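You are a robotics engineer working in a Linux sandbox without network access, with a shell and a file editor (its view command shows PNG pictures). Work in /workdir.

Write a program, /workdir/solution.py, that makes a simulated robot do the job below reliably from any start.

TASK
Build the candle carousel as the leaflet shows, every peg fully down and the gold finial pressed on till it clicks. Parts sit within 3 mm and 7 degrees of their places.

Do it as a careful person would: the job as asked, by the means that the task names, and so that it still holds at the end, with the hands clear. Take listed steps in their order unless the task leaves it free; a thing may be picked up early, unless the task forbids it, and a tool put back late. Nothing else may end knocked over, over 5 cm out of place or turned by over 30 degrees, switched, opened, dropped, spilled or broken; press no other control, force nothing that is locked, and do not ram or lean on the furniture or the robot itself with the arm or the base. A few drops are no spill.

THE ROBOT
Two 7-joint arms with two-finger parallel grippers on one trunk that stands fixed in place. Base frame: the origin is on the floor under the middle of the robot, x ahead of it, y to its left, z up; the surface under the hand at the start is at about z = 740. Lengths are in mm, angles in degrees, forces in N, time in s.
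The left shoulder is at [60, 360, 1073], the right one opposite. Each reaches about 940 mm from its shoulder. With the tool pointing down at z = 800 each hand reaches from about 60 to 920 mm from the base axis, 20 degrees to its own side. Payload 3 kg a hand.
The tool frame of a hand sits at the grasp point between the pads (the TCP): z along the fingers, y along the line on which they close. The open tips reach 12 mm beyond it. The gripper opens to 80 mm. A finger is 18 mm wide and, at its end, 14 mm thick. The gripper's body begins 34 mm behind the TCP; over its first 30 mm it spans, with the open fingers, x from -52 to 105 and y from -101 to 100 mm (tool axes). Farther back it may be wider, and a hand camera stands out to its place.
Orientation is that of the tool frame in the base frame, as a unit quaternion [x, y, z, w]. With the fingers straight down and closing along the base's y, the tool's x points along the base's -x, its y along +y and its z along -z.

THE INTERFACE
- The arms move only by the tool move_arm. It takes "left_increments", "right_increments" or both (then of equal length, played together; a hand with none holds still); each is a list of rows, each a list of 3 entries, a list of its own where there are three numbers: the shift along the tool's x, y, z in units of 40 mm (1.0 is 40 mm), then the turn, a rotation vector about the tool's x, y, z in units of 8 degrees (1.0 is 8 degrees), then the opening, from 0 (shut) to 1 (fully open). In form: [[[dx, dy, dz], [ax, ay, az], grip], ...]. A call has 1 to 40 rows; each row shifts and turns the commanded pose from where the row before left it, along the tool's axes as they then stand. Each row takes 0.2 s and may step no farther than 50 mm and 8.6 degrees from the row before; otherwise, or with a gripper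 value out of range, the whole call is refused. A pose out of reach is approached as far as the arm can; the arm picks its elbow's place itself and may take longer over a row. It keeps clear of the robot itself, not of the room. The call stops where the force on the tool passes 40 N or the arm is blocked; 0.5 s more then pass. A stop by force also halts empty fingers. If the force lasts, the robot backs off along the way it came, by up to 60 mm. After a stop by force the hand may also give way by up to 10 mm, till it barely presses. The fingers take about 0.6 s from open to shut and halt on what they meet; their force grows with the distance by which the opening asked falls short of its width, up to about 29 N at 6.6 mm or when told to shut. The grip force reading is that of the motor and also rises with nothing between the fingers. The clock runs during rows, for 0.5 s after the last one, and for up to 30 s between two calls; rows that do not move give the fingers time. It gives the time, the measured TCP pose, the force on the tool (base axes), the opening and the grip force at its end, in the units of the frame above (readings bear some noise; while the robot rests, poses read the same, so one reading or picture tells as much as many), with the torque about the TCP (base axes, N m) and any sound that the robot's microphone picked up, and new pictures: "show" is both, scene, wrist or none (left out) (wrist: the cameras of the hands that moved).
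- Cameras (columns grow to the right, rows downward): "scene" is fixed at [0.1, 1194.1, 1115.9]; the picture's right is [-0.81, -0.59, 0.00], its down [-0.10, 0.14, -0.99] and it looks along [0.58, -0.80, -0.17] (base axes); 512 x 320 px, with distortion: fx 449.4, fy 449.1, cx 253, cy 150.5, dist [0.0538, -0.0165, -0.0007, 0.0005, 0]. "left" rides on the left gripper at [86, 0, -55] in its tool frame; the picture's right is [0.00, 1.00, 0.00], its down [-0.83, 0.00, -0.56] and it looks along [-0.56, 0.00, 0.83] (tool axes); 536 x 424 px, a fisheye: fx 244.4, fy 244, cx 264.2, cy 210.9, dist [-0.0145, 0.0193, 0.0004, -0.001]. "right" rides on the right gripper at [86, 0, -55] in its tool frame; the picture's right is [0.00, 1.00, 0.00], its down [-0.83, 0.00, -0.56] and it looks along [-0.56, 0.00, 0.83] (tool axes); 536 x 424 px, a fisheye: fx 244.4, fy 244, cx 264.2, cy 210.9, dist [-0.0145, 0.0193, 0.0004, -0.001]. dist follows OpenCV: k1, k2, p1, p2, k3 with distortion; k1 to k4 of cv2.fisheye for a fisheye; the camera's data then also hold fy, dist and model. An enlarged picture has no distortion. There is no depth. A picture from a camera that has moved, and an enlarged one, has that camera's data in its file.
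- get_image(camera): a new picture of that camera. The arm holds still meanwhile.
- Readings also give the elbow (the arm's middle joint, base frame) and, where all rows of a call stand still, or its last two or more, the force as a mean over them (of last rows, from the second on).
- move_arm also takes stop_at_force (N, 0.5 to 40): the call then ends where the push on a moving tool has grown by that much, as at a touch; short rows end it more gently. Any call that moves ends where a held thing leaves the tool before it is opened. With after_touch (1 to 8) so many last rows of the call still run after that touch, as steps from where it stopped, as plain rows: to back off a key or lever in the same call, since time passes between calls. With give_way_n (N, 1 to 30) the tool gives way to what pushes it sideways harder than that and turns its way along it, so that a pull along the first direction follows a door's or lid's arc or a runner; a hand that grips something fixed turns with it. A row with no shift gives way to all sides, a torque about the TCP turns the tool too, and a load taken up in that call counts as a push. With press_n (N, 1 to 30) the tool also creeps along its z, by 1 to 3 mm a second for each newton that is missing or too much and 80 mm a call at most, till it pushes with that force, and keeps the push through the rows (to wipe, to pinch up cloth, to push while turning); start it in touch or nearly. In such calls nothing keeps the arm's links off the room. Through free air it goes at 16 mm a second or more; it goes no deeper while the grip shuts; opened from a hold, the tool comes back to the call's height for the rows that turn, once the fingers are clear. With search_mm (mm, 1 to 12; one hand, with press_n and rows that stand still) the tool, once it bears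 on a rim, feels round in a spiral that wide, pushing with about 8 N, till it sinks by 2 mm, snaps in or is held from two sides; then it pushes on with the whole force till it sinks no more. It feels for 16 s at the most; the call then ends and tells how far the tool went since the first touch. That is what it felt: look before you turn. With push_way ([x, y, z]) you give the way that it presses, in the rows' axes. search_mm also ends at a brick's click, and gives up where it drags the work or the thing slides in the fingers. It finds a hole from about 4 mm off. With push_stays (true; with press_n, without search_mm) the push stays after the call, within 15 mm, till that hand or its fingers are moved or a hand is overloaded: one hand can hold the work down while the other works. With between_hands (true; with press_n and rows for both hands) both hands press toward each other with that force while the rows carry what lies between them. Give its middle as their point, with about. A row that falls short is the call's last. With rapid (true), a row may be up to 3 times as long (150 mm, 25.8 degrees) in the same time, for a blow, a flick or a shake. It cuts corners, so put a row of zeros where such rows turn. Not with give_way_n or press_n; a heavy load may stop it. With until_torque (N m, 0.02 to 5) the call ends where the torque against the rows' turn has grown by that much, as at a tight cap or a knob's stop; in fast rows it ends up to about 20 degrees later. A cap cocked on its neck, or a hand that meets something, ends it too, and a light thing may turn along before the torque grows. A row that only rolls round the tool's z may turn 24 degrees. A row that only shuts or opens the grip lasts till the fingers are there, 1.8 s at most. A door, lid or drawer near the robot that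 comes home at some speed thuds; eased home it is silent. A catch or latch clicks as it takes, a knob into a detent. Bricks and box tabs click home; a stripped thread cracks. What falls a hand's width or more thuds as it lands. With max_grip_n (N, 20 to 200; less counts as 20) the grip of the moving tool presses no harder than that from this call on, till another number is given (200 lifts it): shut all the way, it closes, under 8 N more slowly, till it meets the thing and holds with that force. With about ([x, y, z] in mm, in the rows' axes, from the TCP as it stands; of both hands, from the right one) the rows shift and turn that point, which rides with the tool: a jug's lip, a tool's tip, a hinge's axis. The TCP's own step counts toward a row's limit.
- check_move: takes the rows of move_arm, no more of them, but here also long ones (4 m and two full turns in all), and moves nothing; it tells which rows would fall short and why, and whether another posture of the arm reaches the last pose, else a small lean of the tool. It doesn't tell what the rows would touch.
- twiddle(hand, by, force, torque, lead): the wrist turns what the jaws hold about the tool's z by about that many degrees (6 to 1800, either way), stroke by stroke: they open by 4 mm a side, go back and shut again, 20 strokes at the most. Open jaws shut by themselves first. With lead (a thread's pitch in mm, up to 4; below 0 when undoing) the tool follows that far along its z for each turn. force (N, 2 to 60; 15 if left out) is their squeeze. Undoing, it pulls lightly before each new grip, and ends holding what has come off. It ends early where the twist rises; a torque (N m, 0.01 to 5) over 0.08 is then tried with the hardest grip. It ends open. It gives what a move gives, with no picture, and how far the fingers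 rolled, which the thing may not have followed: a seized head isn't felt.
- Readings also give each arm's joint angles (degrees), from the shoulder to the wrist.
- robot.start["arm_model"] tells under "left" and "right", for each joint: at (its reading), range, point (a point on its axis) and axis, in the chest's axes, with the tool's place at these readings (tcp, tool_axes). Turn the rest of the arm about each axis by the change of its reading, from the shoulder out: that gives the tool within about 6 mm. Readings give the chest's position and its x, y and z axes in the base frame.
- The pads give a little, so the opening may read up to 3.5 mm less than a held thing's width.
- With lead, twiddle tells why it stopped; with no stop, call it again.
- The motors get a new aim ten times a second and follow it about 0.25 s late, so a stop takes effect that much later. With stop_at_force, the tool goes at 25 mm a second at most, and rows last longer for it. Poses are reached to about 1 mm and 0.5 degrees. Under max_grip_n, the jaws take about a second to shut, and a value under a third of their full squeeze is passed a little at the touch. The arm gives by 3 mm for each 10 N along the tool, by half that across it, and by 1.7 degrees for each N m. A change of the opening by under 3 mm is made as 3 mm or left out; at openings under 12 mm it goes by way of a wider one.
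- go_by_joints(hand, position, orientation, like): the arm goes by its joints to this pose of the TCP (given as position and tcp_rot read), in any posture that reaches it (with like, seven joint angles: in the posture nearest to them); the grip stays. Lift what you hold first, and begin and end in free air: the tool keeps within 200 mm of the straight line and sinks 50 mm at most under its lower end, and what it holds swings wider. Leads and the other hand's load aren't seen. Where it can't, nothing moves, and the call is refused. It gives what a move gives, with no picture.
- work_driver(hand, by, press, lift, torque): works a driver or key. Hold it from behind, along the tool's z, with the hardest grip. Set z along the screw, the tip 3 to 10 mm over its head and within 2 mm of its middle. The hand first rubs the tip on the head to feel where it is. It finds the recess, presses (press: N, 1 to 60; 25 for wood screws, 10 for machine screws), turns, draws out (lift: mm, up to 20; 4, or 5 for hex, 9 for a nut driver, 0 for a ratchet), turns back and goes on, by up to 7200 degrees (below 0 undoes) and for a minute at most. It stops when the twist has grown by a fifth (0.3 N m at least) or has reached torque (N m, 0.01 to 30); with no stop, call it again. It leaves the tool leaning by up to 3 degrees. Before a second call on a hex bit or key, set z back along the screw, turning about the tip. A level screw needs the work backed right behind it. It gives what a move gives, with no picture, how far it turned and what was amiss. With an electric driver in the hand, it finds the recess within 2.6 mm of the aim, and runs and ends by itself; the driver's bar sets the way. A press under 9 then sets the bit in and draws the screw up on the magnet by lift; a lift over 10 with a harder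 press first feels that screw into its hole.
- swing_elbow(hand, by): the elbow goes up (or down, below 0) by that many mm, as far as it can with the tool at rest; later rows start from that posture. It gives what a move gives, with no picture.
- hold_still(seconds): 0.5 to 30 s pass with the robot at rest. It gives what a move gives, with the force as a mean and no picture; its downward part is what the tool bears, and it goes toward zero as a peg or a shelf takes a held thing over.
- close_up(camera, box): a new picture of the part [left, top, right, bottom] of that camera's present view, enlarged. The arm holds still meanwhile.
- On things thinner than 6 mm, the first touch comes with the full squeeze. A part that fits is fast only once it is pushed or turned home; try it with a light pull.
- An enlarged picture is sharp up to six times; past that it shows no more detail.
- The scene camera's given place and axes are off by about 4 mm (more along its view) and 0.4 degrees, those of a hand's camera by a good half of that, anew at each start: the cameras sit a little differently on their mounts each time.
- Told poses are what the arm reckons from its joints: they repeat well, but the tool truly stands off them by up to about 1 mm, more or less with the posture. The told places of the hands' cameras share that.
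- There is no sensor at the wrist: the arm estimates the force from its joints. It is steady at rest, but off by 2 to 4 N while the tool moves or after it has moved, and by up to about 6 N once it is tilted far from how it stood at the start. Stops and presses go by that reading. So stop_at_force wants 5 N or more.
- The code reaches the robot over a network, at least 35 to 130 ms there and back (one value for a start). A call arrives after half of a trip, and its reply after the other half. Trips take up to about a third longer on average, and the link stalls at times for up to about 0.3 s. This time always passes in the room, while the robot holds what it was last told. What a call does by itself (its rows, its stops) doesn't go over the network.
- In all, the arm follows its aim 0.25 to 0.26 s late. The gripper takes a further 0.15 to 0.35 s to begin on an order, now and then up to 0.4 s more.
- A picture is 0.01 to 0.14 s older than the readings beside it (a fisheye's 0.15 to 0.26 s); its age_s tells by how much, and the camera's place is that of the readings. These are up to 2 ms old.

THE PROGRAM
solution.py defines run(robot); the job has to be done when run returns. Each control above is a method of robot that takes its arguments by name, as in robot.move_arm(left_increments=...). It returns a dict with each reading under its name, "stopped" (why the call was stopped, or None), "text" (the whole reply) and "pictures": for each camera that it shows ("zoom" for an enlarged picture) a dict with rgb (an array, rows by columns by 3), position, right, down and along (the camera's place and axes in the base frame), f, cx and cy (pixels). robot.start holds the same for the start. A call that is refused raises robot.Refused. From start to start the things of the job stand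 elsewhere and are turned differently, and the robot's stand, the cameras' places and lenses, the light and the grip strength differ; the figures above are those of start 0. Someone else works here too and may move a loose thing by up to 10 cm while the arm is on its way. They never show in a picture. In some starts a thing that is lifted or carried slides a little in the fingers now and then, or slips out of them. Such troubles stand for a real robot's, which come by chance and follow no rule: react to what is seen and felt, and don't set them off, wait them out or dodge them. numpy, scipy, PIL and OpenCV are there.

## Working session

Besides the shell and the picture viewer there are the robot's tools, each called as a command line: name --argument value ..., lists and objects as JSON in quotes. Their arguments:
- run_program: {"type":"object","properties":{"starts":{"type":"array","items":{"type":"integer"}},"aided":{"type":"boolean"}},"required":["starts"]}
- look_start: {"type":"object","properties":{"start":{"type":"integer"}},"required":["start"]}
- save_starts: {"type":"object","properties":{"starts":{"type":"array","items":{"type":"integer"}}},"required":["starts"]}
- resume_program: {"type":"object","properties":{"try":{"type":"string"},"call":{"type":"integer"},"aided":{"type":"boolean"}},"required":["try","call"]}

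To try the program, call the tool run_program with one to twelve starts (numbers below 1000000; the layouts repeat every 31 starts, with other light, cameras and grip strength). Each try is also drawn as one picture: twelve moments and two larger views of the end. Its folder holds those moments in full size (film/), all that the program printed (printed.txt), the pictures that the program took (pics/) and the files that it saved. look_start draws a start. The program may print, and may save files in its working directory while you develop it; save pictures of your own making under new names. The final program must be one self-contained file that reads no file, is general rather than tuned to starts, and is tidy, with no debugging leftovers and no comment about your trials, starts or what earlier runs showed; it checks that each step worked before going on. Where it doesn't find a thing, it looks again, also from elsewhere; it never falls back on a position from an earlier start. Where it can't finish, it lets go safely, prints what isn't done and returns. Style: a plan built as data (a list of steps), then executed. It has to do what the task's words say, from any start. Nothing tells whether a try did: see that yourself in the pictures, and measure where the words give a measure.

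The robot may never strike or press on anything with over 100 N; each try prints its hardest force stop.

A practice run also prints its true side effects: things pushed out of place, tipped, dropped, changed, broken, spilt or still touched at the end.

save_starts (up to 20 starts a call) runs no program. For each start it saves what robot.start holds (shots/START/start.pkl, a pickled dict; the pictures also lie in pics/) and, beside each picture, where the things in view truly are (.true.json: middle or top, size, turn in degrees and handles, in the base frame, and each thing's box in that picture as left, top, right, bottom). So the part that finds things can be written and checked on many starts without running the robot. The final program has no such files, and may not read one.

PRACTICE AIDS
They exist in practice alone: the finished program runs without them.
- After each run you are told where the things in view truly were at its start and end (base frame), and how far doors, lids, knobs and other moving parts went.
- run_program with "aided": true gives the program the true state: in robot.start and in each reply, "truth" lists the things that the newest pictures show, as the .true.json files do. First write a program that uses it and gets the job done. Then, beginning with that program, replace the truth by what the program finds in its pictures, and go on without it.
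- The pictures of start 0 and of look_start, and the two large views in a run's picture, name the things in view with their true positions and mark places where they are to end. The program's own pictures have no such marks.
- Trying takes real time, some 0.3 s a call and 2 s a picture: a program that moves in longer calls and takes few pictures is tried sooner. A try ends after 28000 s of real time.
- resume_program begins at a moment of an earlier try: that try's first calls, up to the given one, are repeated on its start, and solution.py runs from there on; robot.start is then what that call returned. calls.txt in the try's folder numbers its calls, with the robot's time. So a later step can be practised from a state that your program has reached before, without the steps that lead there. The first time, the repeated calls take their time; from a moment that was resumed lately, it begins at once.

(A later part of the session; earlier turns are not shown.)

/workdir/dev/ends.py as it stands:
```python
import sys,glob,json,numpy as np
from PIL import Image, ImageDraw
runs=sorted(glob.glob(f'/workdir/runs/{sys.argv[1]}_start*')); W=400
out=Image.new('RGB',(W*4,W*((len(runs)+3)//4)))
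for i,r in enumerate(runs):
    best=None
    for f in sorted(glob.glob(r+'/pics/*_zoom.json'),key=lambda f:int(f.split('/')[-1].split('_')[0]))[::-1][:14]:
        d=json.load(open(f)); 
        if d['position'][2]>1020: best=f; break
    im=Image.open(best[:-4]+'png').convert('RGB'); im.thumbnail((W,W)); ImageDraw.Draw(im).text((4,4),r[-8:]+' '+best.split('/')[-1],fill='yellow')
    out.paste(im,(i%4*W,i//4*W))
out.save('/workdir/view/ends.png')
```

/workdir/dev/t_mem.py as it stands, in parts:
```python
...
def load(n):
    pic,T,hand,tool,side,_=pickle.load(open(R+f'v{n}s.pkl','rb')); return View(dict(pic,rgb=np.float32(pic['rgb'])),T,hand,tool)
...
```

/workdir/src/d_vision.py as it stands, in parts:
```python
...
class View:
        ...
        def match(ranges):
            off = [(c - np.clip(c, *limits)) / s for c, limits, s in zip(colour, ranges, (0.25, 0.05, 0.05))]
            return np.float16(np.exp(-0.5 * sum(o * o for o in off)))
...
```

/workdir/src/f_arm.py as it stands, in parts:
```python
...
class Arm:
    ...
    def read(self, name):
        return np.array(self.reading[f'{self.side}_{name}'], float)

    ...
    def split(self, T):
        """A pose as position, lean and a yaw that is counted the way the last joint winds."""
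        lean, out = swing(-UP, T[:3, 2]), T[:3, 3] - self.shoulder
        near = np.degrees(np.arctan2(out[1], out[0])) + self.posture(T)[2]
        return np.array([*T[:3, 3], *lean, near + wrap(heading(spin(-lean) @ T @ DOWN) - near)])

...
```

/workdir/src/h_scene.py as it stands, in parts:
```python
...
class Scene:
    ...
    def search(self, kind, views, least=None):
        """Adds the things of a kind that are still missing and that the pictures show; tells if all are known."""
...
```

View /workdir/runs/046_start341/film.png

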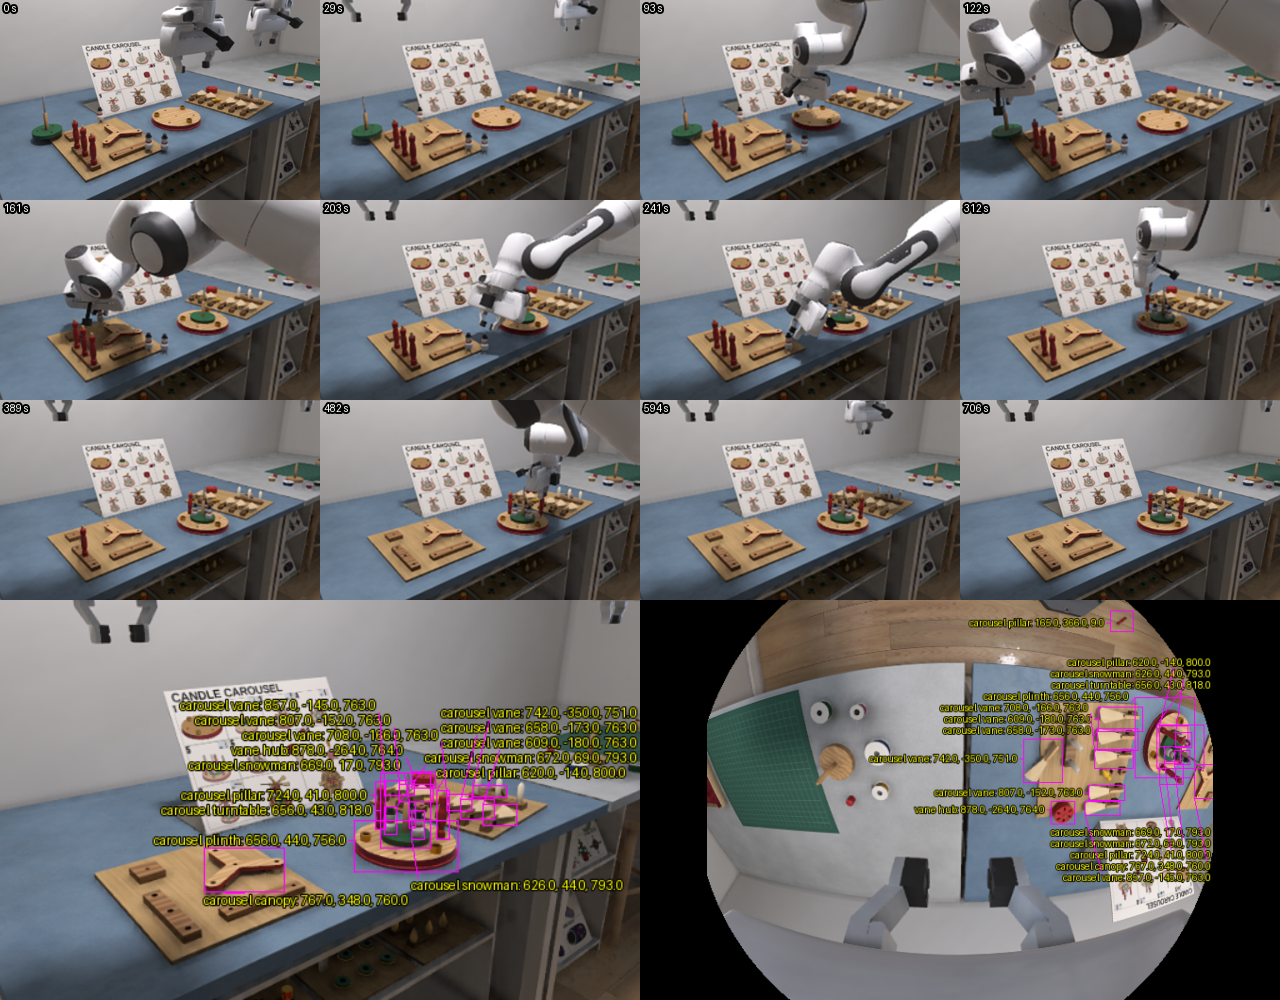

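```bash
cd /workdir; python dev/ends.py 046; python - <<'EOF'
import glob,json
for f in sorted(glob.glob('/workdir/runs/046_start341/pics/*.json'),key=lambda f:int(f.split('/')[-1].split('_')[0])):
    n=int(f.split('/')[-1].split('_')[0])
    if 150<n<260: d=json.load(open(f)); print(f.split('/')[-1],[round(x) for x in d['position']],d.get('t',d.get('time_s','')), end=' | ')
EOF
sed -n 150,235p runs/046_start341/calls.txt | tr '\n' ';'
```

```text
153_zoom.json [527, 235, 838]  | 155_zoom.json [561, 219, 838]  | 163_zoom.json [570, 223, 841]  | 167_zoom.json [690, -96, 842]  | 169_zoom.json [723, -78, 842]  | 174_zoom.json [720, -79, 846]  | 180_zoom.json [607, 81, 1077]  | 182_zoom.json [607, 44, 1076]  | 186_zoom.json [813, 548, 939]  | 188_zoom.json [780, 566, 939]  | 196_zoom.json [797, 553, 937]  | 200_zoom.json [631, 33, 922]  | 202_zoom.json [649, 0, 922]  | 207_zoom.json [649, 0, 923]  | 211_zoom.json [714, 557, 913]  | 213_zoom.json [683, 576, 912]  | 220_zoom.json [682, 571, 912]  | 227_left.json [468, 132, 1137]  | 228_zoom.json [468, 132, 1137]  | 229_zoom.json [468, 132, 1137]  | 230_zoom.json [468, 132, 1137]  | 231_zoom.json [468, 132, 1137]  | 234_left.json [631, 166, 1134]  | 235_zoom.json [631, 166, 1134]  | 236_zoom.json [631, 166, 1134]  | 237_zoom.json [631, 166, 1134]  | 238_zoom.json [631, 166, 1134]  | 241_left.json [518, 62, 1138]  | 242_zoom.json [518, 62, 1138]  | 243_zoom.json [518, 62, 1138]  | 244_zoom.json [518, 62, 1138]  | 246_zoom.json [518, 62, 1138]  | 249_left.json [618, 236, 1138]  | 250_zoom.json [618, 236, 1138]  | 251_zoom.json [618, 236, 1138]  | 252_zoom.json [618, 236, 1138]  | 253_zoom.json [618, 236, 1138]  | 256_left.json [686, 311, 1128]  | 257_zoom.json [686, 311, 1128]  | 258_zoom.json [686, 311, 1128]  | 259_zoom.json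 [686, 311, 1128]  | 150 266.9 s close_up;151 267.4 s check_move;152 274.5 s move_arm;153 274.6 s check_move;154 279.9 s move_arm;155 280.0 s close_up;156 281.6 s move_arm;157 281.7 s close_up;158 285.1 s check_move;159 291.4 s move_arm;160 291.5 s close_up;161 293.1 s move_arm;162 293.2 s close_up;163 295.0 s check_move;164 297.8 s move_arm;165 299.0 s move_arm;166 301.4 s move_arm;167 302.6 s move_arm;168 303.9 s move_arm;169 305.1 s move_arm;170 305.2 s close_up;171 305.7 s check_move;172 311.9 s move_arm;173 312.0 s close_up;174 313.6 s move_arm;175 313.7 s close_up;176 316.3 s move_arm;177 319.9 s move_arm;178 320.9 s move_arm;179 322.7 s move_arm;180 322.8 s close_up;181 324.2 s check_move;182 330.5 s move_arm;183 330.6 s close_up;184 332.2 s move_arm;185 332.3 s close_up;186 335.0 s move_arm;187 336.2 s move_arm;188 338.6 s move_arm;189 339.8 s move_arm;190 341.0 s move_arm;191 342.2 s move_arm;192 342.3 s close_up;193 342.9 s check_move;194 347.5 s move_arm;195 348.9 s move_arm;196 349.0 s check_move;197 355.1 s move_arm;198 355.2 s get_image;199 355.3 s close_up;200 355.4 s close_up;201 355.5 s close_up;202 355.6 s close_up;203 356.1 s check_move;204 359.0 s move_arm;205 359.1 s get_image;206 359.2 s close_up;207 359.3 s close_up;208 359.4 s close_up;209 359.5 s close_up;210 364.1 s check_move;211 366.9 s move_arm;212 367.0 s get_image;213 367.1 s close_up;214 367.2 s close_up;215 367.4 s close_up;216 367.4 s close_up;217 368.0 s check_move;218 371.0 s move_arm;219 371.1 s get_image;220 371.2 s close_up;221 371.3 s close_up;222 371.4 s close_up;223 371.5 s close_up;224 376.1 s check_move;225 378.8 s move_arm;226 378.9 s get_image;227 379.0 s close_up;228 379.1 s close_up;229 379.2 s close_up;230 379.3 s close_up;231 379.8 s check_move;232 382.9 s move_arm;233 382.9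 s get_image;234 383.0 s close_up;235 383.1 s close_up;
```

View /workdir/view/ends.png

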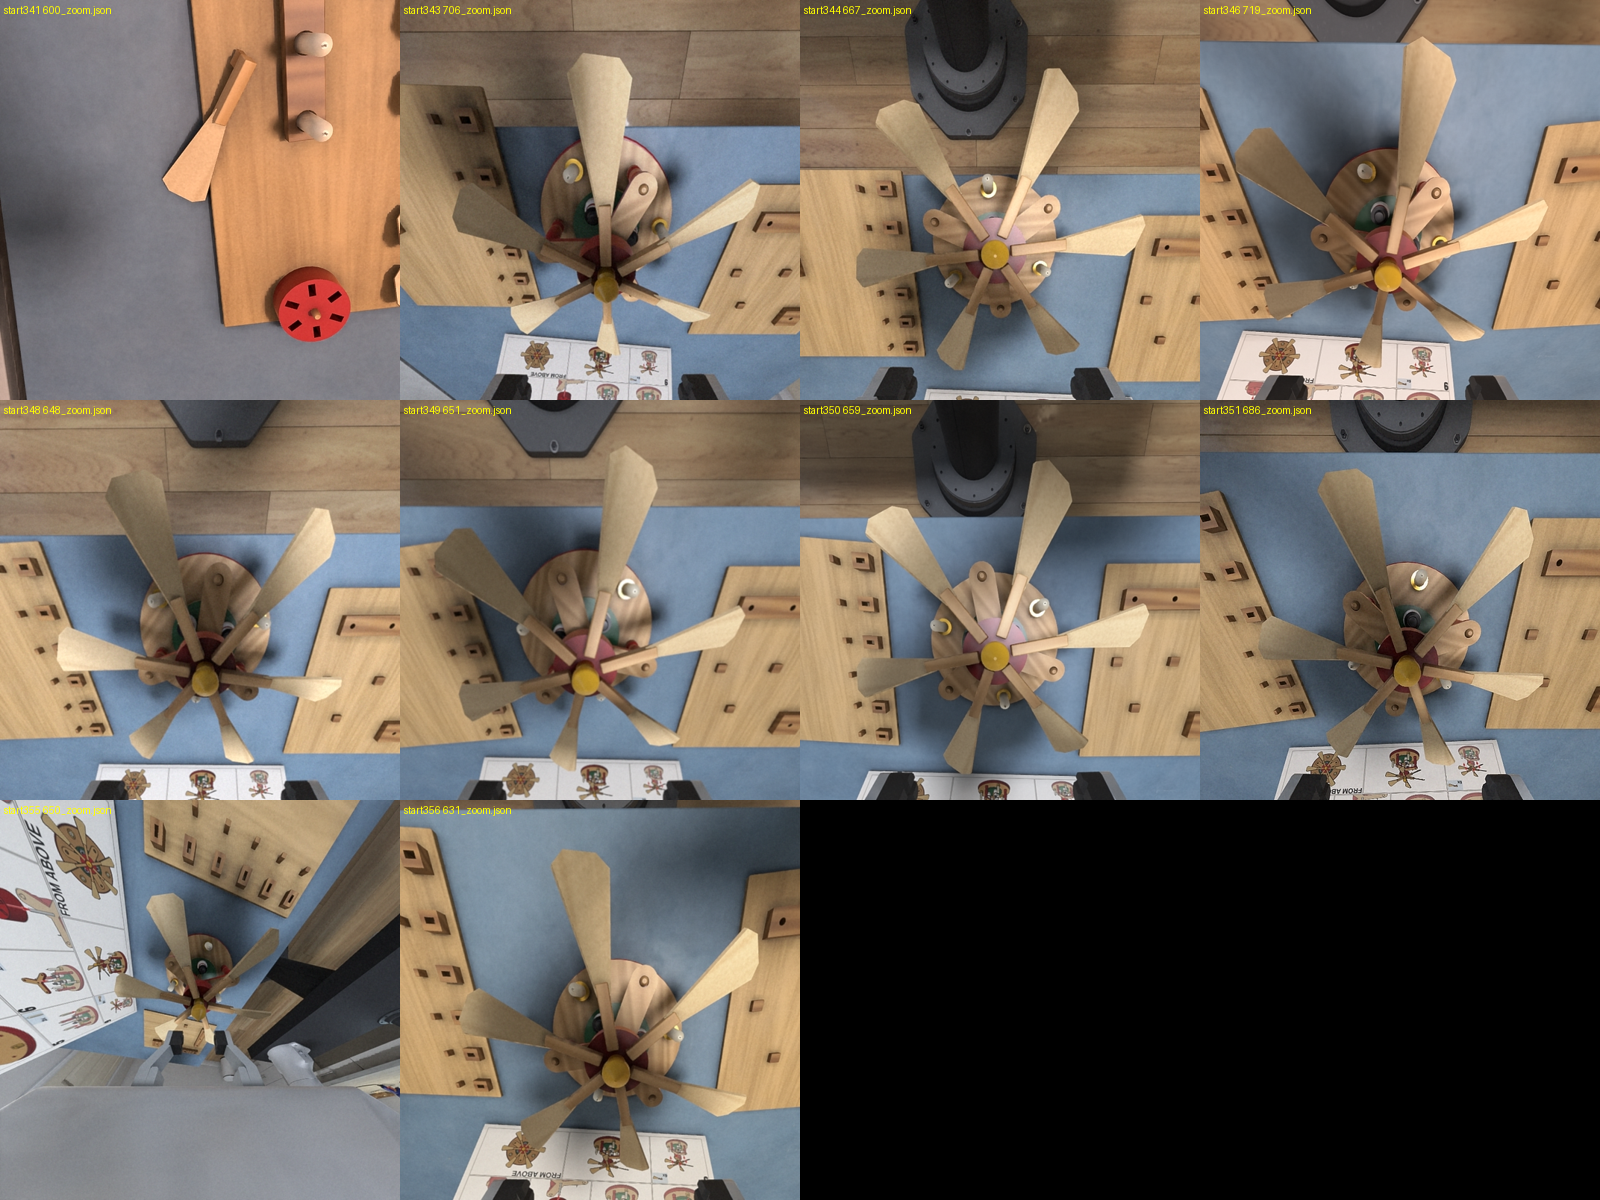

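```bash
cd /workdir && python - <<'EOF'
import glob,re
for r in sorted(glob.glob('runs/0*/log.txt')):
    L=open(r).read().split('\n')
    for i,l in enumerate(L):
        if 'TROUBLE a part slipped' in l and int(r[5:8])not in range(34,46):
            take=[x for x in L[:i] if ' take ' in x][-1:] or ['']
            pos=[x for x in L[:i] if re.match(r'\d\s+#\d+ t',x)]
            stop=[x for x in pos[-3:] if 'left the' in x or 'slip' in x or 'lost' in x or 'held' in x] or pos[-2:-1]
            kind=re.search(r'(left|right) (\w+) at',take[0]); kind=kind.group(2) if kind else '?'
            nxt=[x for x in L[i:] if re.search(r'(found|review) '+kind,x)][:2]
            print(r[5:-8],kind,'|',re.search(r'\[.*?\]',take[0]).group(0) if '[' in take[0] else '','|',re.search(r'n\d+ \[.*?\]',stop[-1]).group(0),'->',[re.search(r'\d\.\d\d \[.*?\]',x).group(0) for x in nxt])
EOF
```

```text
019_start11 pillar | [740. 481. 749.] | n4 [773.  480.1 772.6] -> ['0.80 [786.7 479.9 748.9]', '0.86 [703.1 444.  749.2]']
020_start25 snowman | [713. 297. 758.] | n23 [602.8 127.3 908.3] -> ['0.56 [599.5 104.8 785.8]', '0.64 [599.4 105.4 785.2]']
023_start0 vane | [ 747. -350.  753.] | n24 [ 694.  -206.7  973.1] -> ['0.63 [ 666.9 -244.2  759.6]', '0.82 [ 667.  -244.1  759.6]']
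023_start28 pillar | [795. 433. 800.] | n21 [790.4 419.2 928.3] -> ['0.39 [795.8 432.4 751.7]', '0.24 [685.8 438.3 753.1]']
024_start33 snowman | [588. 551. 773.] | n22 [610.8 442.6 887. ] -> ['0.68 [674.5 401.2 756.1]', '0.77 [647.9 265.4 752.8]']
027_start83 hub | [ 906. -361.  760.] | n3 [ 905.2 -360.3  810.8] -> ['0.78 [ 901.4 -357.3  751.3]', '0.02 [ 899.9 -355.6  749.6]']
029_start134 snowman | [562. 270. 780.] | n5 [598.2  26.4 836. ] -> ['0.57 [572.1  35.3 771.1]', '0.75 [571.9  35.8 771.9]']
029_start139 turntable | [723. 435. 775.] | n3 [722.7 434.7 916.7] -> ['0.81 [727.4 438.7 747.7]', '0.84 [727.5 438.2 747.4]']
032_start164 hub | [ 785. -277.  759.] | n3 [ 786.  -276.7  810.1] -> ['0.77 [ 799.  -275.8  745.1]', '0.92 [ 798.4 -274.9  745.4]']
033_start190 finial | [ 624. -344.  756.] | n3 [ 626.3 -341.2  811.3] -> ['0.57 [ 589.7 -478.3  747. ]', '0.78 [ 589.8 -478.7  745.8]']
033_start204 snowman | [668. 236. 781.] | n6 [715.2  23.3 824.9] -> ['0.52 [735.   21.5 778.2]', '0.81 [734.8  21.4 782.1]']
033_start205 turntable | [835. 451. 775.] | n33 [758.7 262.2 916.8] -> ['0.69 [770.9 304.8 760.6]', '0.82 [769.8 304.5 762.6]']
033_start213 snowman | [596. 347. 766.] | n40 [619.3 327.9 833.3] -> ['0.49 [610.1 294.4 755.7]', '0.80 [611.  295.1 755.8]']
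```

run_program --starts '[358,359,360,361,362,363,365,366,368,371]'

```text
start 358: the program ran to its end; ended at 1113 s after 613 calls; force stops 0; side effects: none; picture: runs/047_start358/film.png
truly, at the start (base frame, mm): carousel plinth middle [669.0, -27.0, 756.0], turned 135.0 degrees; carousel turntable middle [797.0, 393.0, 818.0], turned 40.0 degrees; carousel snowman middle [797.0, 249.0, 778.0], turned -63.0 degrees; carousel snowman middle [539.0, 438.0, 770.0], turned -159.0 degrees; carousel snowman middle [608.0, 105.0, 751.0], turned -109.0 degrees; carousel pillar middle [556.0, 362.0, 801.0], turned -90.0 degrees; carousel pillar middle [611.0, 362.0, 801.0], turned -90.0 degrees; carousel pillar middle [666.0, 361.0, 801.0], turned -90.0 degrees; carousel canopy middle [692.0, 219.0, 760.0], turned -90.0 degrees; vane hub middle [608.0, -439.0, 764.0], turned 168.0 degrees; carousel vane middle [570.0, -249.0, 763.0], turned -90.0 degrees; carousel vane middle [620.0, -249.0, 763.0], turned -90.0 degrees; carousel vane middle [794.0, -440.0, 752.0], turned -15.0 degrees; carousel vane middle [720.0, -249.0, 763.0], turned -90.0 degrees; carousel vane middle [770.0, -249.0, 763.0], turned -90.0 degrees; carousel vane middle [820.0, -249.0, 763.0], turned -90.0 degrees
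truly, at the end (base frame, mm): carousel plinth middle [669.0, -27.0, 756.0], turned 135.0 degrees; carousel turntable middle [669.0, -27.0, 818.0], turned 15.0 degrees; carousel snowman middle [640.0, -20.0, 793.0], turned 10.0 degrees; carousel snowman middle [690.0, -6.0, 793.0], turned -163.0 degrees; carousel snowman middle [677.0, -56.0, 793.0], turned -22.0 degrees; carousel pillar middle [735.0, -45.0, 800.0], turned 110.0 degrees; carousel pillar middle [621.0, -76.0, 800.0], turned -131.0 degrees; carousel pillar middle [651.0, 38.0, 800.0], turned -99.0 degrees; carousel canopy middle [657.0, -40.0, 844.0], turned 135.0 degrees; vane hub middle [669.0, -27.0, 885.0], turned -166.0 degrees; carousel vane middle [651.0, -93.0, 893.0], turned -106.0 degrees; carousel vane middle [622.0, 21.0, 893.0], turned 134.0 degrees; carousel vane middle [736.0, -11.0, 892.0], turned 14.0 degrees; carousel vane middle [603.0, -44.0, 893.0], turned -166.0 degrees; carousel vane middle [688.0, 38.0, 892.0], turned 74.0 degrees; carousel vane middle [717.0, -76.0, 892.0], turned -46.0 degrees
a part slipped out of the right hand.
the snowman has shifted in the fingers.
The carousel is built.

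start 359: the program ran to its end; ended at 1221 s after 657 calls; force stops 0; side effects: none; picture: runs/047_start359/film.png
truly, at the start (base frame, mm): carousel plinth middle [689.0, 0.0, 756.0], turned 7.0 degrees; carousel turntable middle [873.0, 443.0, 807.0], turned 93.0 degrees; carousel snowman middle [559.0, 302.0, 751.0], turned -73.0 degrees; carousel snowman middle [668.0, 237.0, 778.0], turned -28.0 degrees; carousel snowman middle [608.0, 177.0, 778.0], turned 34.0 degrees; carousel pillar middle [626.0, 370.0, 801.0], turned -88.0 degrees; carousel pillar middle [681.0, 372.0, 801.0], turned -88.0 degrees; carousel pillar middle [736.0, 373.0, 801.0], turned -88.0 degrees; carousel canopy middle [767.0, 232.0, 760.0], turned -88.0 degrees; vane hub middle [869.0, -330.0, 764.0], turned 113.0 degrees; carousel vane middle [588.0, -228.0, 750.0], turned 130.0 degrees; carousel vane middle [667.0, -235.0, 763.0], turned -87.0 degrees; carousel vane middle [717.0, -232.0, 763.0], turned -87.0 degrees; carousel vane middle [766.0, -230.0, 763.0], turned -87.0 degrees; carousel vane middle [816.0, -227.0, 763.0], turned -87.0 degrees; carousel vane middle [861.0, -442.0, 750.0], turned -178.0 degrees
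truly, at the end (base frame, mm): carousel plinth middle [689.0, 0.0, 756.0], turned 7.0 degrees; carousel turntable middle [689.0, 0.0, 818.0], turned 7.0 degrees; carousel snowman middle [713.0, 18.0, 793.0], turned -106.0 degrees; carousel snowman middle [693.0, -30.0, 793.0], turned -18.0 degrees; carousel snowman middle [662.0, 12.0, 793.0], turned -108.0 degrees; carousel pillar middle [752.0, -27.0, 800.0], turned 129.0 degrees; carousel pillar middle [681.0, 67.0, 800.0], turned -101.0 degrees; carousel pillar middle [635.0, -41.0, 800.0], turned 48.0 degrees; carousel canopy middle [676.0, -11.0, 844.0], turned 127.0 degrees; vane hub middle [689.0, 0.0, 885.0], turned -114.0 degrees; carousel vane middle [729.0, -56.0, 892.0], turned -54.0 degrees; carousel vane middle [649.0, 55.0, 893.0], turned 126.0 degrees; carousel vane middle [621.0, -7.0, 892.0], turned -174.0 degrees; carousel vane middle [757.0, 7.0, 893.0], turned 6.0 degrees; carousel vane middle [717.0, 62.0, 893.0], turned 66.0 degrees; carousel vane middle [661.0, -62.0, 892.0], turned -114.0 degrees
a part slipped out of the left hand.
a part slipped out of the right hand.
The carousel is built.

start 360: the program ran to its end; ended at 1056 s after 625 calls; force stops 0; side effects: none; picture: runs/047_start360/film.png
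truly, at the start (base frame, mm): carousel plinth middle [781.0, 72.0, 756.0], turned 99.0 degrees; carousel turntable middle [835.0, 450.0, 818.0], turned 47.0 degrees; carousel snowman middle [597.0, 256.0, 778.0], turned -47.0 degrees; carousel snowman middle [647.0, 411.0, 764.0], turned 0.0 degrees; carousel snowman middle [587.0, 347.0, 770.0], turned -29.0 degrees; carousel pillar middle [630.0, 440.0, 801.0], turned -89.0 degrees; carousel pillar middle [685.0, 440.0, 801.0], turned -90.0 degrees; carousel pillar middle [740.0, 440.0, 801.0], turned -90.0 degrees; carousel canopy middle [767.0, 298.0, 760.0], turned -90.0 degrees; vane hub middle [840.0, -266.0, 764.0], turned 90.0 degrees; carousel vane middle [603.0, -141.0, 763.0], turned -95.0 degrees; carousel vane middle [653.0, -145.0, 763.0], turned -95.0 degrees; carousel vane middle [703.0, -150.0, 763.0], turned -95.0 degrees; carousel vane middle [752.0, -154.0, 763.0], turned -95.0 degrees; carousel vane middle [802.0, -159.0, 763.0], turned -95.0 degrees; carousel vane middle [852.0, -163.0, 763.0], turned -95.0 degrees
truly, at the end (base frame, mm): carousel plinth middle [642.0, 65.0, 756.0], turned 100.0 degrees; carousel turntable middle [643.0, 65.0, 818.0], turned -141.0 degrees; carousel snowman middle [672.0, 69.0, 793.0], turned -89.0 degrees; carousel snowman middle [624.0, 88.0, 793.0], turned -134.0 degrees; carousel snowman middle [632.0, 37.0, 793.0], turned -5.0 degrees; carousel pillar middle [666.0, 129.0, 800.0], turned -123.0 degrees; carousel pillar middle [575.0, 53.0, 800.0], turned -31.0 degrees; carousel pillar middle [686.0, 13.0, 800.0], turned 43.0 degrees; carousel canopy middle [654.0, 51.0, 844.0], turned -140.0 degrees; vane hub middle [643.0, 64.0, 885.0], turned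 100.0 degrees; carousel vane middle [590.0, 21.0, 892.0], turned -140.0 degrees; carousel vane middle [695.0, 108.0, 892.0], turned 40.0 degrees; carousel vane middle [631.0, 132.0, 893.0], turned 100.0 degrees; carousel vane middle [579.0, 88.0, 893.0], turned 160.0 degrees; carousel vane middle [707.0, 41.0, 892.0], turned -20.0 degrees; carousel vane middle [654.0, -3.0, 892.0], turned -80.0 degrees
a part slipped out of the left hand.
The carousel is built.

start 361: the program ran to its end; ended at 1087 s after 602 calls; force stops 0; side effects: none; picture: runs/047_start361/film.png
truly, at the start (base frame, mm): carousel plinth middle [649.0, 136.0, 756.0], turned 41.0 degrees; carousel turntable middle [729.0, 513.0, 819.0], turned -90.0 degrees; carousel snowman middle [515.0, 641.0, 751.0], turned -4.0 degrees; carousel snowman middle [636.0, 588.0, 770.0], turned -92.0 degrees; carousel snowman middle [607.0, 499.0, 778.0], turned -130.0 degrees; carousel pillar middle [529.0, 537.0, 801.0], turned -90.0 degrees; carousel pillar middle [584.0, 537.0, 801.0], turned -90.0 degrees; carousel pillar middle [639.0, 537.0, 801.0], turned -90.0 degrees; carousel canopy middle [667.0, 396.0, 760.0], turned -90.0 degrees; vane hub middle [782.0, -303.0, 762.0], turned 125.0 degrees; carousel vane middle [492.0, -116.0, 750.0], turned -49.0 degrees; carousel vane middle [557.0, -104.0, 763.0], turned -89.0 degrees; carousel vane middle [607.0, -103.0, 763.0], turned -89.0 degrees; carousel vane middle [657.0, -103.0, 763.0], turned -89.0 degrees; carousel vane middle [707.0, -102.0, 763.0], turned -89.0 degrees; carousel vane middle [757.0, -102.0, 763.0], turned -89.0 degrees
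truly, at the end (base frame, mm): carousel plinth middle [610.0, 106.0, 756.0], turned 40.0 degrees; carousel turntable middle [610.0, 106.0, 818.0], turned -80.0 degrees; carousel snowman middle [620.0, 135.0, 793.0], turned -171.0 degrees; carousel snowman middle [629.0, 84.0, 793.0], turned 148.0 degrees; carousel snowman middle [581.0, 101.0, 793.0], turned 173.0 degrees; carousel pillar middle [587.0, 42.0, 800.0], turned 167.0 degrees; carousel pillar middle [566.0, 158.0, 800.0], turned -88.0 degrees; carousel pillar middle [677.0, 118.0, 800.0], turned -127.0 degrees; carousel canopy middle [599.0, 119.0, 844.0], turned 40.0 degrees; vane hub middle [610.0, 107.0, 885.0], turned 101.0 degrees; carousel vane middle [545.0, 129.0, 892.0], turned 161.0 degrees; carousel vane middle [674.0, 84.0, 893.0], turned -19.0 degrees; carousel vane middle [662.0, 151.0, 892.0], turned 41.0 degrees; carousel vane middle [558.0, 62.0, 893.0], turned -139.0 degrees; carousel vane middle [597.0, 174.0, 892.0], turned 101.0 degrees; carousel vane middle [622.0, 40.0, 893.0], turned -79.0 degrees
a part slipped out of the left hand.
The carousel is built.

start 362: the program ran to its end; ended at 1403 s after 774 calls; force stops 0; side effects: none; picture: runs/047_start362/film.png
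truly, at the start (base frame, mm): carousel plinth middle [782.0, -10.0, 756.0], turned -51.0 degrees; carousel turntable middle [940.0, 413.0, 810.0], turned -157.0 degrees; carousel snowman middle [826.0, 381.0, 759.0], turned -178.0 degrees; carousel snowman middle [651.0, 225.0, 778.0], turned 59.0 degrees; carousel snowman middle [847.0, 368.0, 778.0], turned 35.0 degrees; carousel pillar middle [687.0, 376.0, 801.0], turned -92.0 degrees; carousel pillar middle [742.0, 374.0, 801.0], turned -92.0 degrees; carousel pillar middle [796.0, 372.0, 801.0], turned -92.0 degrees; carousel canopy middle [819.0, 229.0, 760.0], turned -92.0 degrees; vane hub middle [906.0, -361.0, 764.0], turned 165.0 degrees; carousel vane middle [636.0, -291.0, 753.0], turned -126.0 degrees; carousel vane middle [720.0, -249.0, 762.0], turned -90.0 degrees; carousel vane middle [681.0, -441.0, 750.0], turned -147.0 degrees; carousel vane middle [771.0, -452.0, 750.0], turned -86.0 degrees; carousel vane middle [870.0, -249.0, 763.0], turned -90.0 degrees; carousel vane middle [920.0, -249.0, 763.0], turned -90.0 degrees
truly, at the end (base frame, mm): carousel plinth middle [687.0, 0.0, 756.0], turned -50.0 degrees; carousel turntable middle [687.0, 0.0, 818.0], turned 69.0 degrees; carousel snowman middle [715.0, -11.0, 793.0], turned -2.0 degrees; carousel snowman middle [682.0, 29.0, 793.0], turned 124.0 degrees; carousel snowman middle [663.0, -19.0, 793.0], turned 32.0 degrees; carousel pillar middle [698.0, -67.0, 800.0], turned -14.0 degrees; carousel pillar middle [623.0, 23.0, 800.0], turned -141.0 degrees; carousel pillar middle [739.0, 43.0, 800.0], turned -88.0 degrees; carousel canopy middle [700.0, 11.0, 844.0], turned -50.0 degrees; vane hub middle [687.0, -1.0, 885.0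], turned 130.0 degrees; carousel vane middle [620.0, -13.0, 893.0], turned -170.0 degrees; carousel vane middle [643.0, 51.0, 893.0], turned 130.0 degrees; carousel vane middle [731.0, -53.0, 892.0], turned -50.0 degrees; carousel vane middle [710.0, 63.0, 893.0], turned 70.0 degrees; carousel vane middle [754.0, 11.0, 892.0], turned 10.0 degrees; carousel vane middle [664.0, -65.0, 892.0], turned -110.0 degrees
there is no room for the hand over the turntable.
the snowman has shifted in the fingers.
the vane has tipped in the fingers.
the vane has shifted in the fingers.
the vane does not show in its seat.
The carousel is built.

start 363: the program ran to its end; ended at 1022 s after 587 calls; force stops 0; side effects: none; picture: runs/047_start363/film.png
truly, at the start (base frame, mm): carousel plinth middle [729.0, 84.0, 756.0], turned -71.0 degrees; carousel turntable middle [886.0, 540.0, 818.0], turned 105.0 degrees; carousel snowman middle [876.0, 396.0, 778.0], turned -68.0 degrees; carousel snowman middle [600.0, 365.0, 778.0], turned -40.0 degrees; carousel snowman middle [614.0, 470.0, 778.0], turned 32.0 degrees; carousel pillar middle [631.0, 511.0, 801.0], turned -89.0 degrees; carousel pillar middle [686.0, 512.0, 801.0], turned -89.0 degrees; carousel pillar middle [741.0, 513.0, 801.0], turned -89.0 degrees; carousel canopy middle [771.0, 372.0, 760.0], turned -89.0 degrees; vane hub middle [838.0, -323.0, 764.0], turned -41.0 degrees; carousel vane middle [602.0, -169.0, 750.0], turned -30.0 degrees; carousel vane middle [645.0, -333.0, 752.0], turned -13.0 degrees; carousel vane middle [716.0, -140.0, 763.0], turned -91.0 degrees; carousel vane middle [766.0, -141.0, 763.0], turned -91.0 degrees; carousel vane middle [816.0, -143.0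, 763.0], turned -91.0 degrees; carousel vane middle [866.0, -144.0, 763.0], turned -91.0 degrees
truly, at the end (base frame, mm): carousel plinth middle [643.0, 59.0, 756.0], turned -71.0 degrees; carousel turntable middle [643.0, 59.0, 818.0], turned -72.0 degrees; carousel snowman middle [649.0, 89.0, 793.0], turned -124.0 degrees; carousel snowman middle [665.0, 39.0, 793.0], turned -93.0 degrees; carousel snowman middle [615.0, 50.0, 793.0], turned -11.0 degrees; carousel pillar middle [592.0, 104.0, 800.0], turned -73.0 degrees; carousel pillar middle [630.0, -8.0, 800.0], turned -19.0 degrees; carousel pillar middle [708.0, 81.0, 800.0], turned -87.0 degrees; carousel canopy middle [660.0, 65.0, 844.0], turned -71.0 degrees; vane hub middle [643.0, 59.0, 885.0], turned -131.0 degrees; carousel vane middle [598.0, 7.0, 892.0], turned -131.0 degrees; carousel vane middle [621.0, 123.0, 893.0], turned 109.0 degrees; carousel vane middle [576.0, 72.0, 893.0], turned 169.0 degrees; carousel vane middle [710.0, 45.0, 892.0], turned -11.0 degrees; carousel vane middle [665.0, -6.0, 892.0], turned -71.0 degrees; carousel vane middle [688.0, 110.0, 893.0], turned 49.0 degrees
The carousel is built.

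start 365: the program ran to its end; ended at 1045 s after 606 calls; force stops 0; side effects: none; picture: runs/047_start365/film.png
truly, at the start (base frame, mm): carousel plinth middle [744.0, 139.0, 756.0], turned 139.0 degrees; carousel turntable middle [862.0, 553.0, 818.0], turned -6.0 degrees; carousel snowman middle [588.0, 482.0, 778.0], turned -39.0 degrees; carousel snowman middle [660.0, 399.0, 778.0], turned 175.0 degrees; carousel snowman middle [665.0, 588.0, 770.0], turned 3.0 degrees; carousel pillar middle [620.0, 532.0, 801.0], turned -90.0 degrees; carousel pillar middle [675.0, 532.0, 801.0], turned -90.0 degrees; carousel pillar middle [730.0, 532.0, 801.0], turned -90.0 degrees; carousel canopy middle [758.0, 390.0, 760.0], turned -90.0 degrees; vane hub middle [661.0, -288.0, 764.0], turned 120.0 degrees; carousel vane middle [792.0, -296.0, 750.0], turned -55.0 degrees; carousel vane middle [665.0, -106.0, 763.0], turned -90.0 degrees; carousel vane middle [715.0, -107.0, 763.0], turned -90.0 degrees; carousel vane middle [765.0, -107.0, 763.0], turned -90.0 degrees; carousel vane middle [815.0, -107.0, 763.0], turned -90.0 degrees; carousel vane middle [865.0, -108.0, 763.0], turned -90.0 degrees
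truly, at the end (base frame, mm): carousel plinth middle [639.0, 90.0, 756.0], turned 139.0 degrees; carousel turntable middle [639.0, 90.0, 818.0], turned -100.0 degrees; carousel snowman middle [610.0, 96.0, 793.0], turned -63.0 degrees; carousel snowman middle [659.0, 113.0, 793.0], turned -178.0 degrees; carousel snowman middle [649.0, 62.0, 793.0], turned -164.0 degrees; carousel pillar middle [616.0, 154.0, 800.0], turned -124.0 degrees; carousel pillar middle [595.0, 38.0, 800.0], turned -65.0 degrees; carousel pillar middle [706.0, 78.0, 800.0], turned -118.0 degrees; carousel canopy middle [656.0, 87.0, 844.0], turned -101.0 degrees; vane hub middle [639.0, 90.0, 885.0], turned 19.0 degrees; carousel vane middle [704.0, 112.0, 892.0], turned 19.0 degrees; carousel vane middle [626.0, 23.0, 893.0], turned -101.0 degrees; carousel vane middle [575.0, 68.0, 893.0], turned -161.0 degrees; carousel vane middle [588.0, 135.0, 893.0], turned 139.0 degrees; carousel vane middle [691.0, 45.0, 892.0], turned -41.0 degrees; carousel vane middle [653.0, 157.0, 892.0], turned 79.0 degrees
The carousel is built.

start 366: the program ran to its end; ended at 1018 s after 616 calls; force stops 0; side effects: none; picture: runs/047_start366/film.png
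truly, at the start (base frame, mm): carousel plinth middle [652.0, 85.0, 756.0], turned -136.0 degrees; carousel turntable middle [854.0, 429.0, 810.0], turned 126.0 degrees; carousel snowman middle [549.0, 385.0, 778.0], turned -28.0 degrees; carousel snowman middle [600.0, 358.0, 778.0], turned -155.0 degrees; carousel snowman middle [640.0, 440.0, 778.0], turned 0.0 degrees; carousel pillar middle [560.0, 484.0, 801.0], turned -89.0 degrees; carousel pillar middle [615.0, 485.0, 801.0], turned -89.0 degrees; carousel pillar middle [670.0, 486.0, 801.0], turned -89.0 degrees; carousel canopy middle [700.0, 345.0, 760.0], turned -89.0 degrees; vane hub middle [788.0, -292.0, 764.0], turned -48.0 degrees; carousel vane middle [542.0, -179.0, 763.0], turned -91.0 degrees; carousel vane middle [592.0, -180.0, 763.0], turned -91.0 degrees; carousel vane middle [642.0, -182.0, 763.0], turned -91.0 degrees; carousel vane middle [692.0, -183.0, 763.0], turned -91.0 degrees; carousel vane middle [742.0, -184.0, 763.0], turned -91.0 degrees; carousel vane middle [792.0, -186.0, 763.0], turned -91.0 degrees
truly, at the end (base frame, mm): carousel plinth middle [637.0, 71.0, 756.0], turned -135.0 degrees; carousel turntable middle [637.0, 71.0, 818.0], turned -14.0 degrees; carousel snowman middle [616.0, 92.0, 793.0], turned -100.0 degrees; carousel snowman middle [666.0, 79.0, 793.0], turned -174.0 degrees; carousel snowman middle [630.0, 42.0, 793.0], turned 2.0 degrees; carousel pillar middle [571.0, 53.0, 800.0], turned 138.0 degrees; carousel pillar middle [685.0, 23.0, 800.0], turned -141.0 degrees; carousel pillar middle [655.0, 137.0, 800.0], turned -118.0 degrees; carousel canopy middle [650.0, 59.0, 844.0], turned -135.0 degrees; vane hub middle [637.0, 71.0, 885.0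], turned -133.0 degrees; carousel vane middle [590.0, 21.0, 892.0], turned -134.0 degrees; carousel vane middle [684.0, 120.0, 892.0], turned 47.0 degrees; carousel vane middle [704.0, 55.0, 892.0], turned -14.0 degrees; carousel vane middle [571.0, 87.0, 893.0], turned 166.0 degrees; carousel vane middle [618.0, 137.0, 893.0], turned 107.0 degrees; carousel vane middle [657.0, 6.0, 892.0], turned -74.0 degrees
the turntable is not where it was.
The carousel is built.

start 368: the program ran to its end; ended at 1157 s after 645 calls; force stops 0; side effects: none; picture: runs/047_start368/film.png
truly, at the start (base frame, mm): carousel plinth middle [690.0, 51.0, 756.0], turned 171.0 degrees; carousel turntable middle [738.0, 469.0, 818.0], turned -95.0 degrees; carousel snowman middle [488.0, 488.0, 770.0], turned -104.0 degrees; carousel snowman middle [593.0, 347.0, 765.0], turned -92.0 degrees; carousel snowman middle [508.0, 246.0, 778.0], turned 149.0 degrees; carousel pillar middle [531.0, 428.0, 801.0], turned -88.0 degrees; carousel pillar middle [586.0, 430.0, 801.0], turned -88.0 degrees; carousel pillar middle [641.0, 432.0, 801.0], turned -88.0 degrees; carousel canopy middle [673.0, 291.0, 760.0], turned -88.0 degrees; vane hub middle [726.0, -375.0, 764.0], turned -81.0 degrees; carousel vane middle [532.0, -132.0, 750.0], turned -85.0 degrees; carousel vane middle [588.0, -393.0, 750.0], turned 23.0 degrees; carousel vane middle [606.0, -235.0, 758.0], turned -77.0 degrees; carousel vane middle [661.0, -200.0, 763.0], turned -90.0 degrees; carousel vane middle [711.0, -200.0, 763.0], turned -90.0 degrees; carousel vane middle [761.0, -200.0, 763.0], turned -90.0 degrees
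truly, at the end (base frame, mm): carousel plinth middle [626.0, 86.0, 756.0], turned 171.0 degrees; carousel turntable middle [626.0, 86.0, 818.0], turned 171.0 degrees; carousel snowman middle [631.0, 115.0, 793.0], turned -111.0 degrees; carousel snowman middle [649.0, 66.0, 793.0], turned 46.0 degrees; carousel snowman middle [598.0, 75.0, 793.0], turned 8.0 degrees; carousel pillar middle [573.0, 128.0, 800.0], turned -53.0 degrees; carousel pillar middle [615.0, 18.0, 800.0], turned -179.0 degrees; carousel pillar middle [689.0, 110.0, 800.0], turned -91.0 degrees; carousel canopy middle [642.0, 92.0, 844.0], turned -69.0 degrees; vane hub middle [626.0, 85.0, 885.0], turned -129.0 degrees; carousel vane middle [693.0, 75.0, 893.0], turned -9.0 degrees; carousel vane middle [583.0, 32.0, 892.0], turned -129.0 degrees; carousel vane middle [651.0, 22.0, 892.0], turned -69.0 degrees; carousel vane middle [668.0, 139.0, 893.0], turned 51.0 degrees; carousel vane middle [601.0, 149.0, 893.0], turned 111.0 degrees; carousel vane middle [558.0, 95.0, 892.0], turned 171.0 degrees
The carousel is built.

start 371: the program ran to its end; ended at 956 s after 560 calls; force stops 0; side effects: none; picture: runs/047_start371/film.png
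truly, at the start (base frame, mm): carousel plinth middle [657.0, -4.0, 756.0], turned -33.0 degrees; carousel turntable middle [773.0, 351.0, 819.0], turned -88.0 degrees; carousel snowman middle [553.0, 314.0, 778.0], turned -9.0 degrees; carousel snowman middle [589.0, 438.0, 770.0], turned -39.0 degrees; carousel snowman middle [554.0, 199.0, 778.0], turned 70.0 degrees; carousel pillar middle [572.0, 369.0, 801.0], turned -88.0 degrees; carousel pillar middle [627.0, 371.0, 801.0], turned -88.0 degrees; carousel pillar middle [682.0, 373.0, 801.0], turned -88.0 degrees; carousel canopy middle [714.0, 232.0, 760.0], turned -88.0 degrees; vane hub middle [797.0, -392.0, 764.0], turned -80.0 degrees; carousel vane middle [571.0, -240.0, 763.0], turned -102.0 degrees; carousel vane middle [620.0, -250.0, 763.0], turned -102.0 degrees; carousel vane middle [669.0, -260.0, 763.0], turned -102.0 degrees; carousel vane middle [718.0, -270.0, 763.0], turned -102.0 degrees; carousel vane middle [767.0, -280.0, 763.0], turned -102.0 degrees; carousel vane middle [816.0, -290.0, 763.0], turned -102.0 degrees
truly, at the end (base frame, mm): carousel plinth middle [657.0, -4.0, 756.0], turned -33.0 degrees; carousel turntable middle [658.0, -4.0, 818.0], turned -153.0 degrees; carousel snowman middle [641.0, -29.0, 793.0], turned -30.0 degrees; carousel snowman middle [687.0, -5.0, 793.0], turned -95.0 degrees; carousel snowman middle [644.0, 23.0, 793.0], turned 36.0 degrees; carousel pillar middle [590.0, 0.0, 800.0], turned 154.0 degrees; carousel pillar middle [695.0, 53.0, 800.0], turned -108.0 degrees; carousel pillar middle [688.0, -65.0, 800.0], turned 23.0 degrees; carousel canopy middle [665.0, -19.0, 844.0], turned -153.0 degrees; vane hub middle [658.0, -4.0, 885.0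], turned -94.0 degrees; carousel vane middle [596.0, -33.0, 893.0], turned -154.0 degrees; carousel vane middle [714.0, -42.0, 892.0], turned -34.0 degrees; carousel vane middle [602.0, 35.0, 893.0], turned 146.0 degrees; carousel vane middle [663.0, 64.0, 892.0], turned 86.0 degrees; carousel vane middle [719.0, 26.0, 892.0], turned 26.0 degrees; carousel vane middle [653.0, -72.0, 892.0], turned -94.0 degrees
The carousel is built.
```

```bash
cd /workdir && cmp solution.py runs/047_start371/solution.py && cmp solution.py runs/046_start341/solution.py && echo same; grep -nE "LOG|#DEV|pickle|open\(|truth|TODO" solution.py; grep -c "slipped out" runs/04[67]_*/printed.txt | grep -v ":0"; grep -c "shifted\|tipped" runs/04[67]_*/printed.txt | grep -v ":0"; python - <<'EOF'
import glob,json
from PIL import Image, ImageDraw
runs=sorted(glob.glob('/workdir/runs/047_start*')); W=400
out=Image.new('RGB',(W*4,W*3))
for i,r in enumerate(runs):
    fs=sorted(glob.glob(r+'/pics/*_zoom.json'),key=lambda f:int(f.split('/')[-1].split('_')[0]))[::-1][:14]
    f=next(f for f in fs if json.load(open(f))['position'][2]>1055 and json.load(open(f))['f']>300)
    im=Image.open(f[:-4]+'png').convert('RGB'); im.thumbnail((W,W)); ImageDraw.Draw(im).text((4,4),r[-8:],fill='yellow'); out.paste(im,(i%4*W,i//4*W))
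out.save('/workdir/view/ends.png')
EOF
```

```text
same
runs/046_start341/printed.txt:1
runs/046_start355/printed.txt:1
runs/047_start358/printed.txt:1
runs/047_start359/printed.txt:2
runs/047_start360/printed.txt:1
runs/047_start361/printed.txt:1
runs/046_start346/printed.txt:3
runs/046_start349/printed.txt:1
runs/046_start351/printed.txt:1
runs/046_start355/printed.txt:1
runs/047_start358/printed.txt:1
runs/047_start362/printed.txt:3
Traceback (most recent call last):
  File "<stdin>", line 7, in <module>
StopIteration
```

View /workdir/view/ends.png

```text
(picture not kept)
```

```bash
cd /workdir && python dev/ends.py 047 && cp view/ends.png view/ends047.png && ls -l view/ends047.png
```

```text
-rw-r--r-- 1 agent agent 2172386 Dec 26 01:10 view/ends047.png
```

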